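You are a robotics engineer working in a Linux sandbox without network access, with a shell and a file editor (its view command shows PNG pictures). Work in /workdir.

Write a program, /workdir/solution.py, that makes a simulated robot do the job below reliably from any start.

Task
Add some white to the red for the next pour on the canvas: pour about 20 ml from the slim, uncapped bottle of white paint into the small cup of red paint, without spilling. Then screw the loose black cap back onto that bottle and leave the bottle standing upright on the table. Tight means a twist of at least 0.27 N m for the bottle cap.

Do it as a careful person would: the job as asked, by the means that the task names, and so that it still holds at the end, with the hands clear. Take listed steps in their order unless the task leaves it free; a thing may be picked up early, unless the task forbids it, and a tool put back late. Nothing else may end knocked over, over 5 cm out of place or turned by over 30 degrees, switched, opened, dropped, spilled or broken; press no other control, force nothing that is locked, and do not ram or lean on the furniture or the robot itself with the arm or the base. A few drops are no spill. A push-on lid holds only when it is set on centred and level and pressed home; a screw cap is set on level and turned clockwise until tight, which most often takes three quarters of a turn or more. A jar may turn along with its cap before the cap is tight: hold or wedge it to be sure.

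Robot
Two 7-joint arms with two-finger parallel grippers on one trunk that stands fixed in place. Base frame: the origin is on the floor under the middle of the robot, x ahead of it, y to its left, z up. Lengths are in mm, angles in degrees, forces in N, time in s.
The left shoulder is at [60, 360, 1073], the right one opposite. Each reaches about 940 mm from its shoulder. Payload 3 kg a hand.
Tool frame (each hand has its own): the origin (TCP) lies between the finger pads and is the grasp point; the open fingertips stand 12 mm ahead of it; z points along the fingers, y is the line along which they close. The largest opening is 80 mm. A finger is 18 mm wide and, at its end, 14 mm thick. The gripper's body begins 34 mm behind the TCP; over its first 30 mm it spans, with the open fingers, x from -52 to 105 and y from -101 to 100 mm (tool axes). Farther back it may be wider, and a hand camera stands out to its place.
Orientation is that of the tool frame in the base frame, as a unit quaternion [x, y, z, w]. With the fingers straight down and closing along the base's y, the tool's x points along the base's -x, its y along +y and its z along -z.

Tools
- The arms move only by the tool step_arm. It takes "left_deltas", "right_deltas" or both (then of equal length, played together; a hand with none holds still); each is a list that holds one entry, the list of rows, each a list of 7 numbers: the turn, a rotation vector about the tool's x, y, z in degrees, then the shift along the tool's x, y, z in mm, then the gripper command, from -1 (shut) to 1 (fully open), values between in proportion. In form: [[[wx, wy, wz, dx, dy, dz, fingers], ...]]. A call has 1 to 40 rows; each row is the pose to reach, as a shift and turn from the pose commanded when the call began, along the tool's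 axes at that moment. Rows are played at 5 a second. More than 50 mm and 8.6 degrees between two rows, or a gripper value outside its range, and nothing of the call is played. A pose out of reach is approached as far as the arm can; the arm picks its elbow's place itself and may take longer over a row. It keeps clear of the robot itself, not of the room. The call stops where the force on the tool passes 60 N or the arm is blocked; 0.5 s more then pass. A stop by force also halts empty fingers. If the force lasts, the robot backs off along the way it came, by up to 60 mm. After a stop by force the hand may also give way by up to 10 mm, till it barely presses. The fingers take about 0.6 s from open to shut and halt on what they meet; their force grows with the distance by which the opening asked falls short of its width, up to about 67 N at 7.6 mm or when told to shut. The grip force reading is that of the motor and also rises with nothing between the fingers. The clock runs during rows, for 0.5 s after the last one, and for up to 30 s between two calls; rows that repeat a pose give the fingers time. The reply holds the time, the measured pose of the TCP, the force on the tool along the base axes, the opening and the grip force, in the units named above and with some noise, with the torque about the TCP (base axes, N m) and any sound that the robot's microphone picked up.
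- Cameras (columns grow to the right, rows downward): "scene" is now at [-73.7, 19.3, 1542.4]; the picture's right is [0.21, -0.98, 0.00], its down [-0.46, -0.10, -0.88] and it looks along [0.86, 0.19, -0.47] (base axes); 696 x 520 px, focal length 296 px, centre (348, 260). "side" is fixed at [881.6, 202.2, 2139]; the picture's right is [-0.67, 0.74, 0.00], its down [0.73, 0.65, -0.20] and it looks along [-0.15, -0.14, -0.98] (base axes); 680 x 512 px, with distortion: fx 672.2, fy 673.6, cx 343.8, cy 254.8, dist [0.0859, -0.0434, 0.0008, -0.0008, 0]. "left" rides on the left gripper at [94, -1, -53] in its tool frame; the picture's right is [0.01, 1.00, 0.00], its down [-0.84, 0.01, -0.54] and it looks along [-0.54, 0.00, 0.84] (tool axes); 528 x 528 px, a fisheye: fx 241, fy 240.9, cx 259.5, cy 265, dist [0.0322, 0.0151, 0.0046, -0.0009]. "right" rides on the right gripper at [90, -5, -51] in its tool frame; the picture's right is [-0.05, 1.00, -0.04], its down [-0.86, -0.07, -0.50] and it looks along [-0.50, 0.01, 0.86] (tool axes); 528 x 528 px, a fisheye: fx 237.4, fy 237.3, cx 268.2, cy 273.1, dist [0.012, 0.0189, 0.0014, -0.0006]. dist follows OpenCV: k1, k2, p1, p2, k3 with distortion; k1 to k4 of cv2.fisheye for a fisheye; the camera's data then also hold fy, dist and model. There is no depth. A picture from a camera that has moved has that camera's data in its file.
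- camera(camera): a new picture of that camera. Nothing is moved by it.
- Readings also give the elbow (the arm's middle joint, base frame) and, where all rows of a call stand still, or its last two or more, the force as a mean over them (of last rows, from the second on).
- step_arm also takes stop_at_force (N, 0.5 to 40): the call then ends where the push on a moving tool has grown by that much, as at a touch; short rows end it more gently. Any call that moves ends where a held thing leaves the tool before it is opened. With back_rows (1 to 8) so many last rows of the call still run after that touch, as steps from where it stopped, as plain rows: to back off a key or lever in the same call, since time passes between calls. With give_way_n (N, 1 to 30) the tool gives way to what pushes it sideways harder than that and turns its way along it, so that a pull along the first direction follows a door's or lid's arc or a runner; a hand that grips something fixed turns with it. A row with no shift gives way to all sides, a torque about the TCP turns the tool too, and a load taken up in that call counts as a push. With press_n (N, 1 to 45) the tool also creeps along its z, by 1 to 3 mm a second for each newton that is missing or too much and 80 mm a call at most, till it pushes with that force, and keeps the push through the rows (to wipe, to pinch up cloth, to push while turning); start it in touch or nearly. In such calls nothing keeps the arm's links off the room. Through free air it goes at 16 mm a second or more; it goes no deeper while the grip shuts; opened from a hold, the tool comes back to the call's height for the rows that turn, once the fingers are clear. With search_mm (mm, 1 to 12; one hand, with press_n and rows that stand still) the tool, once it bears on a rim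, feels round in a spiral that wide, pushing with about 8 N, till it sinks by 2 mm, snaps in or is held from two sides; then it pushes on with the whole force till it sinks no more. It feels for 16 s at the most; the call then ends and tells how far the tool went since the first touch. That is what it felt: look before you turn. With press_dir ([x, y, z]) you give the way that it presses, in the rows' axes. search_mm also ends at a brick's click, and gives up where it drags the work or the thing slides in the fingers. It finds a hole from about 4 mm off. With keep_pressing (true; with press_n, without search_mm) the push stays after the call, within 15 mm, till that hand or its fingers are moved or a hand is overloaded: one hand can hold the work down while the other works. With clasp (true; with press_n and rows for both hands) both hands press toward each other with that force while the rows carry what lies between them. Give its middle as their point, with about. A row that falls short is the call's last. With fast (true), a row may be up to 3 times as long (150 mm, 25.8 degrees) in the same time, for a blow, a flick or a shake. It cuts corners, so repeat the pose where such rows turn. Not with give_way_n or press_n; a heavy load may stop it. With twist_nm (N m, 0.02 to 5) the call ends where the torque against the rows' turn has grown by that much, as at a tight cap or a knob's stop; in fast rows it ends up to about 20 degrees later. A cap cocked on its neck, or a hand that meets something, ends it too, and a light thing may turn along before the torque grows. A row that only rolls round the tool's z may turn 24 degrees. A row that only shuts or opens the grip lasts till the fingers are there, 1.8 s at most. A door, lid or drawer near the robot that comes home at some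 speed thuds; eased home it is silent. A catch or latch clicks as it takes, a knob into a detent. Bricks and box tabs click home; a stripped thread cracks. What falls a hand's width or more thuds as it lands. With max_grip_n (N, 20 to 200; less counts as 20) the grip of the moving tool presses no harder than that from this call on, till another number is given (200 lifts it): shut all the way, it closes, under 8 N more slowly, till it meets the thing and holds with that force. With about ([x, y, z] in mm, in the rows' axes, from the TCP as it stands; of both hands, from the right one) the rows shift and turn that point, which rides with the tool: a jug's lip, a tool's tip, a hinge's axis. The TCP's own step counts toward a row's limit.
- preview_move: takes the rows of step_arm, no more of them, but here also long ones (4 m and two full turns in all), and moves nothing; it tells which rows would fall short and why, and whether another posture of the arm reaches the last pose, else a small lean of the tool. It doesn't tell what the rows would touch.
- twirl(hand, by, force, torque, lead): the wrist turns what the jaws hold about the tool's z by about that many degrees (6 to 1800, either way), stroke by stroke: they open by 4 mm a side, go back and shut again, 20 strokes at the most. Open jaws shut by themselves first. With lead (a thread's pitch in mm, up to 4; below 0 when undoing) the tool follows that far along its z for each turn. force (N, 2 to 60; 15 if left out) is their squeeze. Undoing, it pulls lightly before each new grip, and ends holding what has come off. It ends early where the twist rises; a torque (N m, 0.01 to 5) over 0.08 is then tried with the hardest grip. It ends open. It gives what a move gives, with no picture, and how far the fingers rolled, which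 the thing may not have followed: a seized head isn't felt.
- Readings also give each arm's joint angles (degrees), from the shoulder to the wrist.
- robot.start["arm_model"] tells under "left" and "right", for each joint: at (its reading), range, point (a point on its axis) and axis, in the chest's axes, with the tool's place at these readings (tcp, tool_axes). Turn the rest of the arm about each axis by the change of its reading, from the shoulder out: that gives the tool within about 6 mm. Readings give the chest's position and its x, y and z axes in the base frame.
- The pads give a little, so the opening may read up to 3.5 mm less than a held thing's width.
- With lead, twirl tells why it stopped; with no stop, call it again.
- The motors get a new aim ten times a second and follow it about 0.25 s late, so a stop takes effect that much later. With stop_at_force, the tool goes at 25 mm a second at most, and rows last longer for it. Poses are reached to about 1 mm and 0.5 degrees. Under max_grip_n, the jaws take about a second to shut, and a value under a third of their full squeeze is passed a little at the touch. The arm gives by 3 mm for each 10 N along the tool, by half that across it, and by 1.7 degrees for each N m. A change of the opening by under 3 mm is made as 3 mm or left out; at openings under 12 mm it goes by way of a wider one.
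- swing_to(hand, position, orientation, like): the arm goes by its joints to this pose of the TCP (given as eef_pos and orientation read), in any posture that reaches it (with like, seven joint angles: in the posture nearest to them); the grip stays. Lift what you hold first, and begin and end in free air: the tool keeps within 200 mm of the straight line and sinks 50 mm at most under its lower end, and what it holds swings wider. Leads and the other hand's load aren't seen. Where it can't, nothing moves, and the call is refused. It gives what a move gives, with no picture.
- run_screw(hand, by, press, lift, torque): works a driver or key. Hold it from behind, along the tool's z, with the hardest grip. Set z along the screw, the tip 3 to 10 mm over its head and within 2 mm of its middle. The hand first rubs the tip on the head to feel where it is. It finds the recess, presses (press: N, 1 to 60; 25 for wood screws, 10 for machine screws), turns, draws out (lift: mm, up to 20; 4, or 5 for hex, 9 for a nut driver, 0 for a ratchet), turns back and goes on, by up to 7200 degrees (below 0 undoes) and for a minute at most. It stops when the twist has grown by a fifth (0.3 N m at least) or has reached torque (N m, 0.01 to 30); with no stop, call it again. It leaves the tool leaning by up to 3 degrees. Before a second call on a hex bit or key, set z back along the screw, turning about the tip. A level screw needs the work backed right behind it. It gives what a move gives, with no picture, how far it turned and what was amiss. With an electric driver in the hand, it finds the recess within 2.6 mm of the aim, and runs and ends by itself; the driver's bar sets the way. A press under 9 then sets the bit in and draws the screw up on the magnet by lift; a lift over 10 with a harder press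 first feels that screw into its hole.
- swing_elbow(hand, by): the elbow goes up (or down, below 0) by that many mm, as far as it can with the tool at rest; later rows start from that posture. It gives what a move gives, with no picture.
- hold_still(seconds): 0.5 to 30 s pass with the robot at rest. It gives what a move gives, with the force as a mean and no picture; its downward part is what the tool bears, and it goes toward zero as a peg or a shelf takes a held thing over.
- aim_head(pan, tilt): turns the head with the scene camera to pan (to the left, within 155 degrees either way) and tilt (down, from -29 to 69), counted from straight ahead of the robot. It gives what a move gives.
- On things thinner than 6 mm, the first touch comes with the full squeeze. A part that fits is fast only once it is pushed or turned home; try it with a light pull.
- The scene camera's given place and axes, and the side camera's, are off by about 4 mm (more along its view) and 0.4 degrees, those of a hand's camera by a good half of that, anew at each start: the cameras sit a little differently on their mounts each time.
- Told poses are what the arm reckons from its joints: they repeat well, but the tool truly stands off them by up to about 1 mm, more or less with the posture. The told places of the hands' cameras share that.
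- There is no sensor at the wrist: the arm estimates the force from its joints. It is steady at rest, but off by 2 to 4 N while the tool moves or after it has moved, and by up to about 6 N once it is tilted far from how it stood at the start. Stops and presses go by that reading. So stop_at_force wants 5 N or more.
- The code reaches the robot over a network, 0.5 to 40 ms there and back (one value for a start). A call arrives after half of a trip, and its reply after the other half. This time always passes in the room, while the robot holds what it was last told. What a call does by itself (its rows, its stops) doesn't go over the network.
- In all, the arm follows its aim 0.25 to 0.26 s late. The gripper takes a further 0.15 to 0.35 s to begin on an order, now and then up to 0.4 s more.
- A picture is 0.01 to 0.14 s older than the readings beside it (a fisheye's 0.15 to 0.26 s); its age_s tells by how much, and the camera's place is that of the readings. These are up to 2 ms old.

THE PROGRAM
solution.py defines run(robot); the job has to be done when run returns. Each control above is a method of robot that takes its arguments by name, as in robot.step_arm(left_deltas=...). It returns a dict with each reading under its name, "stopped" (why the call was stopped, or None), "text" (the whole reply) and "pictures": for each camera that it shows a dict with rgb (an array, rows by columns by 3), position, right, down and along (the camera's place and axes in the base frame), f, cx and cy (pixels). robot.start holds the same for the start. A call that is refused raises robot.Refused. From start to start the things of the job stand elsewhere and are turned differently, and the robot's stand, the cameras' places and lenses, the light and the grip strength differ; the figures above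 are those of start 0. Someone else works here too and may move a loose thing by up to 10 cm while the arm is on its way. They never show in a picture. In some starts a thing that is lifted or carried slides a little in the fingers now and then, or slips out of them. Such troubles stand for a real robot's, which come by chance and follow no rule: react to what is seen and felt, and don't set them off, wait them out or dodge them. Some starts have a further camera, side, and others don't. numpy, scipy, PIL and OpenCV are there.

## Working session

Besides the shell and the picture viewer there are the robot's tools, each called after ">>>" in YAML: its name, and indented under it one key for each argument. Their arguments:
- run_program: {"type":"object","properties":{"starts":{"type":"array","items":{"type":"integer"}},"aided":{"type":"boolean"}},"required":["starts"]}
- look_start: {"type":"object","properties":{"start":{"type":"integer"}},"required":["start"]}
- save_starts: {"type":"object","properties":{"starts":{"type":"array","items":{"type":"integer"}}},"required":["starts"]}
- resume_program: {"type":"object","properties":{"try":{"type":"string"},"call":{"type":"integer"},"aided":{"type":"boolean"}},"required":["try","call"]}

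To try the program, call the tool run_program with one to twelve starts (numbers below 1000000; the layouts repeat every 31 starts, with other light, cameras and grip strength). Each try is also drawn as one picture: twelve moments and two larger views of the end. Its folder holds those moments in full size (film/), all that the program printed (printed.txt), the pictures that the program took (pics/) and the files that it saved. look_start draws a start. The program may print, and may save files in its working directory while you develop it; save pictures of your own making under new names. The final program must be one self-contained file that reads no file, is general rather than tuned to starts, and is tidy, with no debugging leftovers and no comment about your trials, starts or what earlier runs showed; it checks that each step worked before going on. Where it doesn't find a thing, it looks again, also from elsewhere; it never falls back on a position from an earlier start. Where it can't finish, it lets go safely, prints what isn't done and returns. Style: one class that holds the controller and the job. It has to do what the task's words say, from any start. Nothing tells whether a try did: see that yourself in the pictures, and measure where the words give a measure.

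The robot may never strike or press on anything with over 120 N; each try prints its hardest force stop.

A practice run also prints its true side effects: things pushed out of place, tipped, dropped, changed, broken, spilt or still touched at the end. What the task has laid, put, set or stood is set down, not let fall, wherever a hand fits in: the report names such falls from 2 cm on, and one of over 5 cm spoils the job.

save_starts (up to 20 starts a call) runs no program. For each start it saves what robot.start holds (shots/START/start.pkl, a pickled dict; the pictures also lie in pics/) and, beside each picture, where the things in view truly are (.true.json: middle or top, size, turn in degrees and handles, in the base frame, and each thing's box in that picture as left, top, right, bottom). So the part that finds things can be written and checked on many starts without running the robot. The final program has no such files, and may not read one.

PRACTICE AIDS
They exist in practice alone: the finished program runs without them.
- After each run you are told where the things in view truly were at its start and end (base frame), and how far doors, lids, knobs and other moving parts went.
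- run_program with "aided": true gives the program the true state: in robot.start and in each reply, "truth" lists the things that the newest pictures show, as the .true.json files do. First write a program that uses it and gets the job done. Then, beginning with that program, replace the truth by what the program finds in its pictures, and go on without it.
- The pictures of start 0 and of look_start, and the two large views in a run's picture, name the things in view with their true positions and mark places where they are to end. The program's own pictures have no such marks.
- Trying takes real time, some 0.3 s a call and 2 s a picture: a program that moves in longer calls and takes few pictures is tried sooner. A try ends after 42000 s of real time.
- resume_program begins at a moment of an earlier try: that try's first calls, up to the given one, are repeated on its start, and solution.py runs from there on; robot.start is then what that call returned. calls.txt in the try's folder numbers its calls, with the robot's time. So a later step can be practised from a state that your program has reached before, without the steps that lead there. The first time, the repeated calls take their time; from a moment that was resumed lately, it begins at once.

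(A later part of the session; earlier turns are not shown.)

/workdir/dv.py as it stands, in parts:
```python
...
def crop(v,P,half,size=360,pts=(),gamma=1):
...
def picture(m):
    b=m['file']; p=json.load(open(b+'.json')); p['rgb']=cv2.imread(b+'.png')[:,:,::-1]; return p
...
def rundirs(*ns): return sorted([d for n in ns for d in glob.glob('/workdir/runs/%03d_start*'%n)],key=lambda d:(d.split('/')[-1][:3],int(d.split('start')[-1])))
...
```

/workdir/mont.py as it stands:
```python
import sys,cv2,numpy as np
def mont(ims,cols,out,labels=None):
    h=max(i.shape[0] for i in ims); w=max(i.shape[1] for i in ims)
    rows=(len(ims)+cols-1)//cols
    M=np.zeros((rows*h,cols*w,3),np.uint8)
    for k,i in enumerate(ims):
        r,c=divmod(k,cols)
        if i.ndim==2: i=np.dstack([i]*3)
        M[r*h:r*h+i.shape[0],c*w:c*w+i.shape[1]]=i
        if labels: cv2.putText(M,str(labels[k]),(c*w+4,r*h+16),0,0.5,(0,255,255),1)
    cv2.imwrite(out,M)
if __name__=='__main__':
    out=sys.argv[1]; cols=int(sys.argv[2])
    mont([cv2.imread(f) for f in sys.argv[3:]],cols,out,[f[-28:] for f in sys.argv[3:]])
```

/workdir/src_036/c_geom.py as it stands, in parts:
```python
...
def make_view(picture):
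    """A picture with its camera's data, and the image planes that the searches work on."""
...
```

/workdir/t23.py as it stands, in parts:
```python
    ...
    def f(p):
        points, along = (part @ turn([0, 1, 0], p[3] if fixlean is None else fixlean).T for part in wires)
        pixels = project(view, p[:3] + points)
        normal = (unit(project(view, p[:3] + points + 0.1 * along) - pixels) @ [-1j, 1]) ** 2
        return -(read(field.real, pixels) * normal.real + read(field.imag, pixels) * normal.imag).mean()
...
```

>>> run_program:
  starts: [1012,1013,1014,1015,1016,1017,1018,1019,1020,1021,1022,1023]

```text
start 1012: the program ran to its end; ended at 304 s after 227 calls; force stops 0; side effects: none; picture: runs/040_start1012/film.png
truly, at the start (base frame, mm): white paint bottle middle [848.0, 112.0, 879.0], turned 119.0 degrees; red paint cup middle [832.0, 350.0, 829.0], turned -48.0 degrees
truly, at the end (base frame, mm): white paint bottle middle [785.0, -90.0, 879.0], turned 111.0 degrees; red paint cup middle [832.0, 350.0, 829.0], turned -48.0 degrees
truly, parts that move: scale tare button slides from 0 (shut) to 2 (open) mm: -0 at the start, -0 to -0 on the way, -0 at the end; spray bottle trigger turns from 0 (shut) to 20 (open) degrees: -0 at the start, -0 to -0 on the way, -0 at the end; orange pot lid turns from 0 (shut) to 130 (open) degrees: -0 at the start, -0 to -0 on the way, -0 at the end
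Done: about 22 ml poured, the cap is tight and the bottle stands.

start 1013: the program ran to its end; ended at 256 s after 182 calls; force stops 0; side effects: none; picture: runs/040_start1013/film.png
truly, at the start (base frame, mm): white paint bottle middle [710.0, -7.0, 881.0], turned 64.0 degrees; red paint cup middle [846.0, 377.0, 831.0], turned -157.0 degrees; bottle cap middle [772.0, -78.0, 812.0], turned -49.0 degrees
truly, at the end (base frame, mm): white paint bottle middle [696.0, 75.0, 881.0], turned 77.0 degrees; red paint cup middle [846.0, 377.0, 831.0], turned -157.0 degrees; bottle cap middle [696.0, 75.0, 953.0], turned -21.0 degrees
truly, parts that move: scale tare button slides from 0 (shut) to 2 (open) mm: -0 at the start, -0 to -0 on the way, -0 at the end; spray bottle trigger turns from 0 (shut) to 20 (open) degrees: -0 at the start, -0 to -0 on the way, -0 at the end
Done: about 19 ml poured, the cap is tight and the bottle stands.

start 1014: the program ran to its end; ended at 271 s after 202 calls; force stops 0; side effects: none; picture: runs/040_start1014/film.png
truly, at the start (base frame, mm): white paint bottle middle [799.0, 94.0, 874.0], turned -133.0 degrees; red paint cup middle [776.0, 346.0, 824.0], turned 155.0 degrees; bottle cap middle [780.0, -131.0, 805.0], turned -71.0 degrees
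truly, at the end (base frame, mm): white paint bottle middle [725.0, 29.0, 874.0], turned -135.0 degrees; red paint cup middle [776.0, 346.0, 824.0], turned 155.0 degrees
truly, parts that move: scale tare button slides from 0 (shut) to 2 (open) mm: -0 at the start, -0 to -0 on the way, -0 at the end; spray bottle trigger turns from 0 (shut) to 20 (open) degrees: -0 at the start, -0 to -0 on the way, -0 at the end
Done: about 21 ml poured, the cap is tight and the bottle stands.

start 1015: the program ran to its end; ended at 245 s after 181 calls; force stops 0; side effects: none; picture: runs/040_start1015/film.png
truly, at the start (base frame, mm): white paint bottle middle [683.0, 20.0, 878.0], turned -11.0 degrees; red paint cup middle [829.0, 52.0, 828.0], turned -83.0 degrees; bottle cap middle [819.0, -139.0, 810.0], turned -118.0 degrees; scale tare button middle [919.0, -137.0, 821.0], slid to -0.0 (shut 0.0, open 2.0); sponge middle [995.0, -319.0, 818.0]
truly, at the end (base frame, mm): white paint bottle middle [722.0, 14.0, 878.0], turned -5.0 degrees; red paint cup middle [829.0, 52.0, 828.0], turned -83.0 degrees
truly, parts that move: scale tare button slides from 0 (shut) to 2 (open) mm: -0 at the start, -0 to -0 on the way, -0 at the end; spray bottle trigger turns from 0 (shut) to 20 (open) degrees: -0 at the start, -0 to -0 on the way, -0 at the end
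Done: about 19 ml poured, the cap is tight and the bottle stands.

start 1016: the program ran to its end; ended at 243 s after 183 calls; force stops 0; side effects: none; picture: runs/040_start1016/film.png
truly, at the start (base frame, mm): white paint bottle middle [788.0, -104.0, 876.0], turned 143.0 degrees; red paint cup middle [849.0, 63.0, 826.0], turned -86.0 degrees; bottle cap middle [776.0, -196.0, 807.0], turned -105.0 degrees
truly, at the end (base frame, mm): white paint bottle middle [757.0, -15.0, 876.0], turned 148.0 degrees; red paint cup middle [849.0, 63.0, 826.0], turned -86.0 degrees
truly, parts that move: scale tare button slides from 0 (shut) to 2 (open) mm: -0 at the start, -0 to -0 on the way, -0 at the end; orange pot lid turns from 0 (shut) to 130 (open) degrees: -0 at the start, -0 to -0 on the way, -0 at the end; spray bottle trigger turns from 0 (shut) to 20 (open) degrees: -0 at the start, -0 to -0 on the way, -0 at the end
Done: about 19 ml poured, the cap is tight and the bottle stands.

start 1017: the program ran to its end; ended at 451 s after 330 calls; force stops 0; side effects: none; picture: runs/040_start1017/film.png
truly, at the start (base frame, mm): white paint bottle middle [875.0, 30.0, 883.0], turned 160.0 degrees; red paint cup middle [726.0, 195.0, 833.0], turned -147.0 degrees; bottle cap middle [833.0, -131.0, 815.0], turned -108.0 degrees
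truly, at the end (base frame, mm): white paint bottle middle [786.0, -90.0, 883.0], turned 147.0 degrees; red paint cup middle [726.0, 195.0, 833.0], turned -147.0 degrees
truly, parts that move: scale tare button slides from 0 (shut) to 2 (open) mm: -0 at the start, -0 to -0 on the way, -0 at the end; orange pot lid turns from 0 (shut) to 130 (open) degrees: -0 at the start, -0 to -0 on the way, -0 at the end; spray bottle trigger turns from 0 (shut) to 20 (open) degrees: -0 at the start, -0 to -0 on the way, -0 at the end
Done: about 21 ml poured, the cap is tight and the bottle stands.

start 1018: the program ran to its end; ended at 244 s after 186 calls; force stops 0; side effects: none; picture: runs/040_start1018/film.png
truly, at the start (base frame, mm): white paint bottle middle [781.0, -7.0, 883.0], turned 107.0 degrees; red paint cup middle [789.0, 237.0, 833.0], turned -116.0 degrees
truly, at the end (base frame, mm): white paint bottle middle [785.0, -88.0, 883.0], turned 109.0 degrees; red paint cup middle [789.0, 237.0, 833.0], turned -116.0 degrees
truly, parts that move: scale tare button slides from 0 (shut) to 2 (open) mm: -0 at the start, -0 to -0 on the way, -0 at the end; spray bottle trigger turns from 0 (shut) to 20 (open) degrees: -0 at the start, -0 to -0 on the way, -0 at the end; orange pot lid turns from 0 (shut) to 130 (open) degrees: -0 at the start, -0 to -0 on the way, -0 at the end
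Done: about 22 ml poured, the cap is tight and the bottle stands.

start 1019: the program ran to its end; ended at 253 s after 186 calls; force stops 0; side effects: none; picture: runs/040_start1019/film.png
truly, at the start (base frame, mm): white paint bottle middle [778.0, -66.0, 872.0], turned 60.0 degrees; red paint cup middle [769.0, 34.0, 821.0], turned 58.0 degrees; bottle cap middle [786.0, -261.0, 803.0], turned -90.0 degrees
truly, at the end (base frame, mm): white paint bottle middle [739.0, -92.0, 872.0], turned 40.0 degrees; red paint cup middle [769.0, 34.0, 821.0], turned 58.0 degrees; bottle cap middle [739.0, -92.0, 944.0], turned -42.0 degrees
truly, parts that move: scale tare button slides from 0 (shut) to 2 (open) mm: -0 at the start, -0 to -0 on the way, -0 at the end; spray bottle trigger turns from 0 (shut) to 20 (open) degrees: -0 at the start, -0 to -0 on the way, -0 at the end; orange pot lid turns from 0 (shut) to 130 (open) degrees: -0 at the start, -0 to -0 on the way, -0 at the end
Done: about 19 ml poured, the cap is tight and the bottle stands.

start 1020: the program ran to its end; ended at 244 s after 185 calls; force stops 0; side effects: none; picture: runs/040_start1020/film.png
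truly, at the start (base frame, mm): white paint bottle middle [727.0, 5.0, 874.0], turned -138.0 degrees; red paint cup middle [742.0, 262.0, 824.0], turned -64.0 degrees; bottle cap middle [830.0, -172.0, 806.0], turned -119.0 degrees
truly, at the end (base frame, mm): white paint bottle middle [756.0, -14.0, 874.0], turned -126.0 degrees; red paint cup middle [742.0, 262.0, 824.0], turned -64.0 degrees
truly, parts that move: scale tare button slides from 0 (shut) to 2 (open) mm: -0 at the start, -0 to -0 on the way, -0 at the end; spray bottle trigger turns from 0 (shut) to 20 (open) degrees: -0 at the start, -0 to -0 on the way, -0 at the end
Done: about 18 ml poured, the cap is tight and the bottle stands.

start 1021: the program ran to its end; ended at 564 s after 441 calls; force stops 0; side effects: none; picture: runs/040_start1021/film.png
truly, at the start (base frame, mm): white paint bottle middle [757.0, 57.0, 873.0], turned -149.0 degrees; red paint cup middle [753.0, 226.0, 823.0], turned 149.0 degrees; bottle cap middle [839.0, -141.0, 804.0], turned -56.0 degrees
truly, at the end (base frame, mm): white paint bottle middle [718.0, 53.0, 873.0], turned -152.0 degrees; red paint cup middle [753.0, 226.0, 823.0], turned 149.0 degrees
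truly, parts that move: scale tare button slides from 0 (shut) to 2 (open) mm: -0 at the start, -0 to -0 on the way, -0 at the end; spray bottle trigger turns from 0 (shut) to 20 (open) degrees: -0 at the start, -0 to -0 on the way, -0 at the end
Setback in pouring the white paint: the bottle has slid in the fingers
Setback in pouring the white paint: the bottle has slid in the fingers
Setback in pouring the white paint: the left hand didn't get where it was sent (stopped in row 11 (left hand): the held thing left the tool; the commanded pose is now the measured one)
Setback in pouring the white paint: the bottle has slid in the fingers
Done: about 21 ml poured, the cap is tight and the bottle stands.

start 1022: the program ran to its end; ended at 245 s after 188 calls; force stops 0; side effects: none; picture: runs/040_start1022/film.png
truly, at the start (base frame, mm): white paint bottle middle [790.0, -106.0, 878.0], turned -137.0 degrees; red paint cup middle [785.0, 93.0, 828.0], turned -154.0 degrees
truly, at the end (base frame, mm): white paint bottle middle [740.0, -15.0, 878.0], turned -110.0 degrees; red paint cup middle [785.0, 93.0, 828.0], turned -154.0 degrees
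truly, parts that move: scale tare button slides from 0 (shut) to 2 (open) mm: -0 at the start, -0 to -0 on the way, -0 at the end; orange pot lid turns from 0 (shut) to 130 (open) degrees: -0 at the start, -0 to -0 on the way, -0 at the end; spray bottle trigger turns from 0 (shut) to 20 (open) degrees: -0 at the start, -0 to -0 on the way, -0 at the end
Done: about 18 ml poured, the cap is tight and the bottle stands.

start 1023: the program ran to its end; ended at 335 s after 262 calls; force stops 0; side effects: none; picture: runs/040_start1023/film.png
truly, at the start (base frame, mm): white paint bottle middle [876.0, 222.0, 881.0], turned -102.0 degrees; red paint cup middle [675.0, 129.0, 831.0], turned 165.0 degrees; bottle cap middle [799.0, -122.0, 812.0], turned -59.0 degrees; scale tare button middle [944.0, -165.0, 823.0], slid to -0.0 (shut 0.0, open 2.0)
truly, at the end (base frame, mm): white paint bottle middle [740.0, -224.0, 881.0], turned -121.0 degrees; red paint cup middle [675.0, 129.0, 831.0], turned 165.0 degrees; bottle cap middle [740.0, -224.0, 953.0], turned -43.0 degrees
truly, parts that move: scale tare button slides from 0 (shut) to 2 (open) mm: -0 at the start, -0 to -0 on the way, -0 at the end; spray bottle trigger turns from 0 (shut) to 20 (open) degrees: -0 at the start, -0 to -0 on the way, -0 at the end; orange pot lid turns from 0 (shut) to 130 (open) degrees: -0 at the start, -0 to -0 on the way, -0 at the end
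Done: about 18 ml poured, the cap is tight and the bottle stands.
```

View /workdir/runs/040_start1021/film.png

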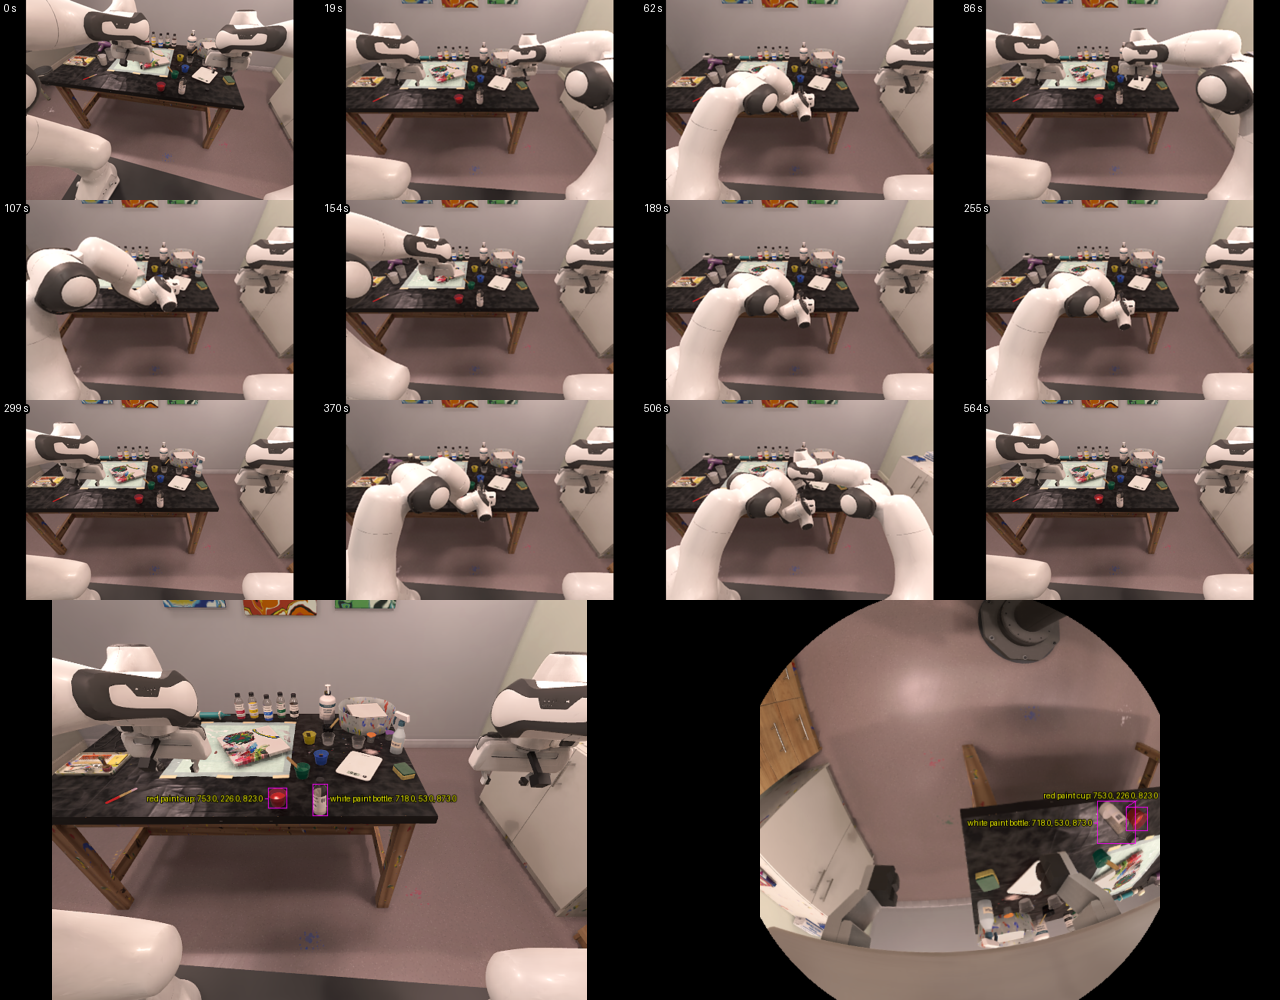

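```bash
cd /workdir && cat audit.py | head -60; python audit.py 040; cat runs/040_start1021/printed.txt; ls runs/040_start1021 runs/040_start1021/film
```

```text
from dv import *
import re,sys,collections
A=collections.defaultdict(list)
for d in rundirs(*map(int,sys.argv[1:])):
    s=d.split('/')[-1].replace('_start','/')[1:]; L=open(d+'/log.txt').read().split('\n'); ctx=''; mouth=None; best=0; tw=0
    for i,l in enumerate(L):
        if m:=re.search(r'> (\w+)',l):
            if m[1] in('seat_cap','tighten_cap','take_cap','find_cap','leave_bottle','gauge_paint','grip_bottle','go_to_cup','stand_bottle','release_bottle'): ctx=m[1]
            if m[1]=='tighten_cap': tw=0
            if m[1]=='touch_down': A['_'].append(0)
        if ' twirl ' in l: tw+=1
        if m:=re.search(r'= match_wires \(\[(\S+) (\S+) (\S+) (\S+)\] (\S+)\)',l):
            w=[float(x) for x in m.groups()]
            if w[0]<300 and 'see_cap' not in L[i+1] and 'see_cap' not in L[i+2]:
                if w[4]>best: best=w[4]; cand=w
                if 'match_wires' not in L[i+1]:
                    A['mouth '+('tipped' if ctx=='go_to_cup' else 'up')].append((best,s)); best=0
                    if cand[4]>.45: mouth=cand
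        if m:=re.search(r'= see_cap (.*)',l):
            A['see_cap '+ctx].append((w[4],s))
            if ctx=='tighten_cap': A['depth'].append((mouth[2]-w[2],s)); A['strokes'].append((tw,s))
        if m:=re.search(r'= find_disc \(.*\] (\S+) (\w+)\)',l): A['disc '+m[2]+(' near' if 'feel_table' in L[i+1] else '')].append((float(m[1]),s))
        if m:=re.search(r'= (find_rim|camera_offset) (.)',l): A[m[1]].append((float(m[2]!='N'),s))
        if m:=re.search(r'= find_standing .*\] (\S+)\)',l): A['standing'].append((float(m[1]),s))
        if m:=re.search(r'stopped in row (\d+) \((\w+) hand\): the force',l): A['row '+ctx].append((int(m[1]),s))
        if m:=re.search(r'> take_bottle .*merit=(\S+) ',l): A['grasp'].append((float(m[1]),s))
        if m:=re.search(r'> let_flow .*merit=(\S+)}',l): A['pour'].append((float(m[1]),s))
del A['_']
for k,v in sorted(A.items()):
    v.sort(); print(k,len(v),'med %.2f max %.2f |'%(v[len(v)//2][0],v[-1][0]),' '.join('%.2f(%s)'%x for x in v[:7 if k[:5] in('mouth',) else 4]))
Setback in pouring the white paint: the bottle has slid in the fingers
Setback in pouring the white paint: the bottle has slid in the fingers
Setback in pouring the white paint: the left hand didn't get where it was sent (stopped in row 11 (left hand): the held thing left the tool; the commanded pose is now the measured one)
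Setback in pouring the white paint: the bottle has slid in the fingers
Done: about 21 ml poured, the cap is tight and the bottle stands.
runs/040_start1021:
calls.txt
film
film.png
pics
printed.txt
solution.py

runs/040_start1021/film:
00_0s.png
01_19s.png
02_62s.png
03_86s.png
04_107s.png
05_154s.png
06_189s.png
07_255s.png
08_299s.png
09_370s.png
10_506s.png
11_564s.pngTraceback (most recent call last):
  File "/workdir/audit.py", line 5, in <module>
    s=d.split('/')[-1].replace('_start','/')[1:]; L=open(d+'/log.txt').read().split('\n'); ctx=''; mouth=None; best=0; tw=0
                                                    ~~~~^^^^^^^^^^^^^^
FileNotFoundError: [Errno 2] No such file or directory: '/workdir/runs/040_start1012/log.txt'
```

```bash
cd /workdir && grep -n -i "left the tool" -B3 -A5 runs/040_start1021/calls.txt | cut -c1-260; echo; grep -il "thud\|crack" runs/040_start*/calls.txt; for d in runs/040_start*; do echo $d $(ls $d/pics/*.png | tail -6 | xargs -n1 basename); done; cat dv.py; grep -n "twirl" runs/040_start1012/calls.txt | cut -c1-400; tail -22 runs/040_start1012/calls.txt | cut -c1-260
```

```text
runs/040_start1012 215_left.png 219_left.png 225_left.png 246_left.png 252_left.png 257_left.png
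runs/040_start1013 166_left.png 170_left.png 173_left.png 197_left.png 204_left.png 208_left.png
runs/040_start1014 190_left.png 194_left.png 201_left.png 220_left.png 226_left.png 231_left.png
runs/040_start1015 167_left.png 171_left.png 174_left.png 196_left.png 203_left.png 207_left.png
runs/040_start1016 170_left.png 174_left.png 177_left.png 198_left.png 204_left.png 209_left.png
runs/040_start1017 326_left.png 330_left.png 337_left.png 358_left.png 364_left.png 368_left.png
runs/040_start1018 169_left.png 173_left.png 179_left.png 201_left.png 208_left.png 212_left.png
runs/040_start1019 169_left.png 173_left.png 179_left.png 202_left.png 208_left.png 213_left.png
runs/040_start1020 174_left.png 178_left.png 181_left.png 201_left.png 208_left.png 212_left.png
runs/040_start1021 441_left.png 445_left.png 448_left.png 471_left.png 477_left.png 481_left.png
runs/040_start1022 172_left.png 176_left.png 181_left.png 204_left.png 210_left.png 215_left.png
runs/040_start1023 252_left.png 256_left.png 262_left.png 284_left.png 290_left.png 295_left.png
import pickle,glob,os,json
exec(compile(''.join(open(f).read() for f in sorted(glob.glob('/workdir/src/*.py'))),'/workdir/solution.py','exec'))
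from mont import mont
np.set_printoptions(precision=2,suppress=True,linewidth=200)
def in_tool(v,st,h):
    R=Rotation.from_quat(st[h+'_orientation']).as_matrix(); t=np.array(st[h+'_eef_pos'])
    w=SimpleNamespace(**vars(v)); w.place=R.T@(v.place-t); w.axes=v.axes@R; return w
def crop(v,P,half,size=360,pts=(),gamma=1):
    u=project(v,np.array(P,float)); k=size/(2*half)
    M=np.array([[k,0,size/2-k*u[0]],[0,k,size/2-k*u[1]]])
    im=cv2.warpAffine(np.clip(v.rgb[:,:,::-1],0,255).astype(np.uint8),M,(size,size),flags=cv2.INTER_CUBIC)
    if gamma!=1: im=(255*(im/255.)**gamma).astype(np.uint8)
    for i,Q in enumerate(pts):
        for q in project(v,Q).reshape(-1,2):
            q=(q-u)*k+size/2
            if 0<=q[0]<size-1 and 0<=q[1]<size-1: im[int(round(q[1])),int(round(q[0]))]=[(0,255,0),(255,255,0),(0,255,255),(255,0,255)][i%4]
    return im
def layouts():
    L={}
    for i in sorted(int(d) for d in os.listdir('shots')):
        T=L.setdefault(i%31,{})
        for f in glob.glob(f'shots/{i}/pics/*.true.json'):
            for t in json.load(open(f))['things']: T.setdefault(t['name'],t)
    return L
def foot(t): return np.array([*t['centre'][:2],t['foot_top_z'][0]+0.0])
NAMES=dict(bottle='white paint bottle',cup='red paint cup',cap='bottle cap')
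def metas(d):
    M=pickle.load(open(d+'/meta.pkl','rb'))
    fs=sorted((f[:-4] for f in glob.glob(d+'/pics/*.png') if '/000_' not in f),key=lambda f:int(f.split('/')[-1].split('_')[0]))
    for m,f in zip(M,fs):
        assert f.endswith(m['cam']),(f,m['cam']); m['file']=f
    for m in M: m['dir']=d; m['run']=d.split('/')[-1].replace('_start','/')
    return M
def picture(m):
    b=m['file']; p=json.load(open(b+'.json')); p['rgb']=cv2.imread(b+'.png')[:,:,::-1]; return p
def tpose(m,h): return np.array(m['st'][h+'_eef_pos']),Rotation.from_quat(m['st'][h+'_orientation']).as_matrix()
def rundirs(*ns): return sorted([d for n in ns for d in glob.glob('/workdir/runs/%03d_start*'%n)],key=lambda d:(d.split('/')[-1][:3],int(d.split('start')[-1])))
_off={}
def offsets(M):
    d=M[0]['dir']
    if d not in _off:
        o={}
        for h in HANDS:
            for m in M:
                if m['cam']==h and m['st'][h+'_finger_gap']>79:
                    r=camera_offset(in_tool(make_view(picture(m)),m['st'],h),m['st'][h+'_finger_gap'])
                    if r is not None: o[h]=r; break
        _off[d]=o
    return _off[d]
def view_of(M,m):
    v=make_view(picture(m))
    c=m['cam']
    if c in HANDS:
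        v.place=v.place+tpose(m,c)[1]@offsets(M)[c]; v.valid=clear_sight(in_tool(v,m['st'],c),m['st'][c+'_finger_gap'])
    if (m['dir'],c) not in _cast:
        first=[x for x in M if x['cam']==c][0]
        if first is m: _cast[m['dir'],c]=colour_cast(v)
        else: view_of(M,first)
    add_planes(v,_cast[m['dir'],c])
    return v
_cast={}
def get(M,cam,tag,k=0):
    r=[m for m in M if m['cam']==cam and m['tag']==tag]
    return r[k] if r else None
def true(m,k): return foot(m['truth'][NAMES[k]])
def topview(v,z,xs=np.arange(1100,540,-2.),ys=np.arange(560,-420,-2.)):
    px=project(v,grid(xs,ys,[z])[:,:,0]).astype(np.float32)
    return cv2.remap(np.clip(v.rgb[:,:,::-1],0,255).astype(np.uint8),px[...,0],px[...,1],cv2.INTER_LINEAR)
203:203 238.9 s twirl
205:205 249.7 s twirl
207:207 260.8 s twirl
209:209 280.4 s twirl
206 252.4 s step_arm
207 260.8 s twirl
208 263.5 s step_arm
209 280.4 s twirl
210 281.9 s step_arm
211 285.0 s step_arm
212 286.0 s hold_still
213 286.0 s camera
214 287.5 s step_arm
215 288.9 s step_arm
216 290.2 s step_arm
217 291.5 s step_arm
218 292.6 s hold_still
219 292.6 s camera
220 294.1 s step_arm
221 296.2 s step_arm
222 297.2 s hold_still
223 297.2 s camera
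224 298.0 s step_arm
225 298.7 s step_arm
226 301.2 s step_arm
227 304.5 s swing_to
```

```bash
cd /workdir && cat src/q_cap.py
```

```text
    # ------------------------------------------------------------ capping

    def close_bottle(self):
        """Screw the cap onto the bottle with the right hand."""
        self.steady_bottle()
        for _ in range(6):
            if not self.cap_on and self.take_cap():
                if not self.holder:
                    self.park("right")
                    self.hold_bottle()
                if self.from_above([self.bottle])[0] < -3:
                    self.move_bottle("screw")
                self.seat_cap()
            if self.cap_on and self.tighten_cap():
                return
        raise RuntimeError("the cap didn't go on")

    def steady_bottle(self):
        """Have the left hand hold the bottle on the table, out of the way of the lying cap."""
        self.hold_bottle()
        if not self.cap_on:
            if self.cap is not None and self.plan_cap_grasp("right", self.cap, alone=True).lean:
                self.cap_room = WIDE_ROOM
            self.move_bottle("wait")

    def make_room(self):
        """Take the bottle farther from the lying cap or, where that has been done, take the left hand away."""
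        if self.holder and self.cap_room == WIDE_ROOM:
            self.let_go()
        else:
            self.park("right")
            self.cap_room = WIDE_ROOM
            self.steady_bottle()

    def holds_cap(self, hand):
        return self.opening[hand] == 0 and abs(self.gap(hand) - 2 * CAP_RADIUS) < 4

    def carry_cap(self, hand, place, tool=None, step=30.0):
        """Move the hand. Returns whether the cap is still in it."""
        self.play(hand, self.line(hand, place, tool, step, 6))
        if self.holds_cap(hand) and self.off_aim(hand, (place, self.aim[hand][1]))[0] > 8:
            raise RuntimeError(f"the {hand} hand didn't get where it was sent with the cap")
        return self.holds_cap(hand)

    def feel_table(self, hand, place, tool):
        """Lower the hand till it, or the cap in it, meets the table. Returns whether it did."""
        self.settle(hand, place + (FINGER_AHEAD + CAP_HEIGHT + 8) * UP, tool)
        return self.touch_down(hand, CAP_HEIGHT + 23) and self.pose(hand)[0][2] < self.table + FINGER_AHEAD + 10

    def take_cap(self):
        """Pick up the cap. Returns whether the right hand holds it by its top, fingers straight down."""
        self.rise("right", OVERHEAD)
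        self.opening["right"] = 80.0
        self.find_cap()
        if self.cap is None:
            raise RuntimeError("the cap isn't to be seen")
        plan = self.plan_cap_grasp("right", self.cap)
        if plan.merit < -3:
            self.make_room()
            return False
        tool = down_tool(plan.yaw, plan.lean)
        self.move("right", self.over_cap("right", self.cap), tool)
        self.move("right", self.cap + 120 * UP)
        top, score, upturned = find_disc(self.look("right", shots=2), self.cap + CAP_HEIGHT * UP, 15)
        if score < 0.25:
            return False
        self.cap, self.cap_lean, self.opening["right"] = self.on_table(top), plan.lean, 56.0
        if not self.feel_table("right", self.cap, tool):
            return False
        self.settle("right", np.array([*self.cap[:2], self.pose("right")[0][2] + CAP_AHEAD - FINGER_AHEAD]), tool)
        self.fingers("right", 0, LIGHT_GRIP)
        if not (self.holds_cap("right") and self.carry_cap("right", self.cap + 120 * UP, step=15)
                and self.carry_cap("right", self.over_cap("right", self.cap))):
            self.fingers("right", 56)
            return False
        if plan.lean:
            self.put_cap_down("right")
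        elif upturned:
            self.turn_cap_over()
        return not (plan.lean or upturned)

    def put_cap_down(self, hand):
        self.rise(hand, OVERHEAD)
        plan = self.plan_cap_rest(hand, self.cap_lean)
        tool, self.cap = down_tool(plan.yaw, plan.lean), plan.place
        if all(self.carry_cap(hand, stop, tool)
               for stop in (self.over_cap(hand, self.cap), self.cap + 120 * UP, self.cap + 40 * UP)):
            self.feel_table(hand, self.cap, tool)
            self.release(hand)
        self.fingers(hand, 56)

    def turn_cap_over(self):
        """The left hand takes the upturned cap out of the right one by its top, and puts it down the right way up."""
        if self.holder:
            self.clear_hand(self.release_bottle())
        place, giving = self.on_table([self.edge[0][0] + 40, 0]) + HANDOVER_HEIGHT * UP, down_tool(-90, -90)
        lean, across = self.plan_cap_rest("left").lean, giving[:, 2]
        taking = giving @ turn([1, -1, 0], 180) @ turn([0, 1, 0], -lean)
        if self.carry_cap("right", place - 200 * across, down_tool(0)) and self.carry_cap("right", place, giving):
            try:
                self.opening["left"] = 56.0
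                self.move("left", place + STAND_OFF * across, taking)
                self.settle("left", self.pose("right")[0] + (2 * CAP_AHEAD - CAP_HEIGHT) * across, taking)
                self.fingers("left", 0, LIGHT_GRIP)
            finally:
                idle, self.cap_lean = ("right", lean) if self.holds_cap("left") else ("left", 0)
                self.fingers(idle, 56)
                self.shift("right", -200 * across, step=25)
            self.move("right", place - 330 * across, down_tool(0))
            self.carry_cap("left", place + STAND_OFF * across, down_tool(0))
        self.let_go()

    def seat_cap(self):
        """Centre the held cap over the neck by the left hand's camera, and feel it down onto it."""
        self.check_grip()
        place, frame = self.hand_frame("left")
        mouth, tool = place + frame @ self.mouth, down_tool(self.grip_yaw + STROKE / 2)
        aim = mouth + (CAP_HEIGHT + 7) * UP
        if not (self.carry_cap("right", mouth + (OVERHEAD - BOTTLE_HEIGHT) * UP, tool)
                and self.carry_cap("right", aim, step=12)):
            return
        for _ in range(2):
            view = seen_from(self.look("left"), *self.hand_frame("left"))
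            rim = self.see_cap(view, self.mouth + 6 * UP, 6, held=True)
            if rim is not None:
                aim = self.pose("right")[0] + frame @ ((self.mouth + 4 * UP - rim) * [0.6, 1, 1])
                self.settle("right", aim, tool)
        self.touch_down("right", CAP_SEATED + 12)
        self.fingers("right", 0)
        if aim[2] - self.pose("right")[0][2] < CAP_SEATED:
            self.play("right", [self.aim["right"]] * 5, press_n=8, search_mm=5)
            self.aim["right"] = self.pose("right")
        self.cap_on = aim[2] - self.pose("right")[0][2] > CAP_SEATED
        if self.holds_cap("right") and not self.cap_on:
            raise RuntimeError("the cap doesn't sink onto the neck")

    def tighten_cap(self):
        """Turn the cap stroke by stroke. Returns whether it is both tight and all the way down."""
        place = self.pose("right")[0]
        if self.opening["right"] > 0:
            origin, frame = self.hand_frame("left")
            place, self.opening["right"] = origin + frame @ self.mouth + 6 * UP, 46.0
            self.move("right", place + (OVERHEAD - BOTTLE_HEIGHT) * UP, down_tool(self.grip_yaw + STROKE / 2))
        tight = False
        for stroke in range(11):
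            self.move("right", place, down_tool(self.grip_yaw + STROKE / 2), step=15, swing=8)
            reply = self.call("twirl", hand="right", by=STROKE, lead=3, force=20 if stroke < 4 else 55,
                              torque=TIGHT if stroke < 8 else JUST_TIGHT)
            self.aim["right"], self.opening["right"] = self.pose("right"), 46.0
            tight = "torque asked for" in (reply["stopped"] or "")
            if tight:
                break
            place = place - min(0.5, max(0, 3 - 0.5 * stroke)) * UP
        self.clear_hand("right")
        rim = self.see_cap(seen_from(self.look("left"), *self.hand_frame("left")), self.mouth - CAP_SEATED * UP, 5)
        self.cap_on = rim is not None
        return tight and self.cap_on and self.mouth[2] - rim[2] > CAP_HOME - 1.5

    # ------------------------------------------------------------ the whole

    def leave_bottle(self):
        """Let go of the bottle and see that it stays standing."""
        if self.holder:
            hand = self.release_bottle()
            self.back_off(hand)
            self.sight_bottle(hand)
        self.let_go()

    def do(self):
        """Go through the steps. After a setback the hands let go, the table is surveyed anew and the step repeated."""
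        steps = [("pouring the white paint", self.pour), ("screwing the cap on", self.close_bottle),
                 ("seeing the capped bottle stand", self.leave_bottle)]
        for attempt in range(ATTEMPTS):
            try:
                if attempt:
                    self.let_go()
                self.survey()
                while steps:
                    steps[0][1]()
                    steps.pop(0)
                print(f"Done: about {self.poured:.0f} ml poured, the cap is tight and the bottle stands.")
                return
            except (RuntimeError, self.robot.Refused) as setback:
                print(f"Setback in {steps[0][0]}: {setback}")
        try:
            self.let_go()
        except (RuntimeError, self.robot.Refused) as setback:
            print(f"The hands couldn't be cleared: {setback}")
        print("Not done: " + ", ".join(name for name, _ in steps) + f" (about {self.poured:.0f} ml poured).")


def run(robot):
    PaintJob(robot).do()
```

```bash
cd /workdir && cat > endview.py <<'E'
from dv import *
import sys,re
# usage: endview.py RUN 'x y z cx cy cz;...'  (true end places of bottle and cup)
P=[list(map(float,p.split())) for p in sys.argv[2].split(';')]
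rows=[]
for d,p in zip(rundirs(int(sys.argv[1])),P):
    fs=sorted((f[:-4] for f in glob.glob(d+'/pics/*_left.png')),key=lambda f:int(f.split('/')[-1].split('_')[0]))
    v=make_view(picture({'file':fs[-1]})); w=make_view(picture({'file':fs[-3]}))
    a=crop(w,np.array(p[:3])+[0,0,68],85,210,gamma=.6); b=crop(v,np.array(p[:3])+[0,0,8],115,210,gamma=.6)
    cv2.putText(a,d.split('start')[-1],(3,14),0,.5,(0,255,255),1)
    rows.append(np.hstack([a,b]))
while len(rows)%3: rows.append(rows[0]*0)
cv2.imwrite('/workdir/end_%s.png'%sys.argv[1],np.vstack([np.hstack(rows[i:i+3]) for i in range(0,len(rows),3)]))
E
python endview.py 40 '785 -90 879;696 75 881;725 29 874;722 14 878;757 -15 876;786 -90 883;785 -88 883;739 -92 872;756 -14 874;718 53 873;740 -15 878;740 -224 881'; cat src/p_pour.py
```

```text
    # ------------------------------------------------------------ pouring

    def pour(self):
        """Pour in portions that rather fall short, till the paint in the bottle has sunk by the dose."""
        self.hold_bottle()
        while self.poured < DOSE - SHORTFALL:
            if self.portions == 5:
                raise RuntimeError("little paint comes out of the bottle")
            self.lift_bottle()
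            plan = self.go_to_cup()
            try:
                self.let_flow(plan, DOSE - self.poured)
            finally:
                self.tip(plan, LOOK_TILT, 8)
                self.call("hold_still", seconds=1.5)
                self.tip(plan, 0, 6)
            self.check_grip()
            self.stand_bottle(self.bottle, self.grip_yaw)
            self.regrip()

    def tip(self, plan, tilt, pace, lift=0.0):
        tilts = np.linspace(plan.tilt, tilt, int(abs(tilt - plan.tilt) / pace) + 2)[1:]
        poses = [self.pour_pose(plan, angle, lift * angle / LOOK_TILT) for angle in tilts]
        plan.tilt = tilt
        self.follow("left", self.line("left", *poses[0], 45, 8.3) + poses[1:])

    def go_to_cup(self):
        """Bring the half-tipped bottle over the cup; it stays high till the cup is seen in its place."""
        for _ in range(3):
            plan = self.plan_pour(self.wrist_side)
            if plan.merit < -3:
                break
            self.move("left", *self.pour_pose(plan, 0), step=30)
            self.tip(plan, LOOK_TILT, 6, lift=55)
            view = self.look("left")
            self.check_grip(view)
            rim = find_rim(view, self.cup + CUP_HEIGHT * UP, 132)
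            if rim is not None and apart(rim, self.cup) < 15:
                self.cup = self.on_table(rim)
                self.move("left", *self.pour_pose(plan, LOOK_TILT), step=20)
                return plan
            self.tip(plan, 0, 6, lift=55)
            if rim is None:
                break
            self.cup = self.on_table(rim)
            rest = self.plan_stand("left", self.wrist_side, "regrasp")
            self.bottle, self.grip_yaw = rest.spot, rest.yaw
        raise RuntimeError("the cup isn't where the bottle can be tipped over it")

    def check_cup(self):
        """See that the cup stands under the bottle's lip."""
        view = self.look("left")
        self.check_grip(view)
        rim = find_rim(view, self.cup + CUP_HEIGHT * UP, 12)
        if rim is None or apart(rim, self.cup) > 9:
            raise RuntimeError("the cup isn't under the bottle")
        return self.on_table(rim)

    def see_neck(self):
        view, (place, frame) = self.look("left"), self.hand_frame("left")
        return neck_colours(view, place + frame @ self.mouth, frame @ turn([0, 1, 0], self.lean) @ UP)

    def level(self):
        """How high the paint is thought to stand in the upright bottle."""
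        return np.median(list(self.first_levels.values()) or USUAL_LEVEL) - self.poured / ML_PER_MM

    def find_onset(self, plan):
        """The tilt at which the paint is half way along the neck, both as its level lets expect and as it is seen."""
        expected = USUAL_ONSET + DEGREES_PER_MM * (USUAL_LEVEL - self.level())
        self.tip(plan, expected - 7.5, 4)
        self.check_cup()
        self.tip(plan, expected - 3.5, 2)
        empty = self.see_neck()
        for tilt in expected + np.arange(-2, 2.3 + 2 * self.portions, 0.7):
            self.tip(plan, tilt, 2)
            filled = filled_share(self.see_neck(), empty)
            if filled > 0.5:
                seen = tilt - 1.2 * (filled - 0.5)
                return seen + np.clip(expected - seen, -1.2, 1.2) / 2
        return expected

    def let_flow(self, plan, wanted):
        """Tip the bottle as far past the onset as the amount needs, and a bit more for each portion that fell short."""
        self.cup = self.check_cup()
        tilt = self.find_onset(plan) + 0.75 + 0.1 * self.portions ** 2 + wanted / ML_PER_DEGREE
        self.portions, self.gauged = self.portions + 1, False
        self.tip(plan, tilt, 2)
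        self.call("hold_still", seconds=FLOW_TIME)
        self.poured += wanted

    def gauge_paint(self, mouth):
        """Read the level from the open hand round the standing bottle, and correct what is thought to be poured."""
        place, levels = self.aim["left"][0], {}
        for height in (16, 8, 0):
            self.move("left", place + height * UP, step=8)
            level = paint_level(self.look("left", shots=2), mouth, self.level(), 6 if self.portions else 15)
            if level is not None:
                levels[height] = level
        drops = [first - levels[height] for height, first in self.first_levels.items() if height in levels]
        if not self.portions:
            self.first_levels = levels
        elif drops:
            self.poured = ML_PER_MM * np.median(drops)
        self.gauged = True
```

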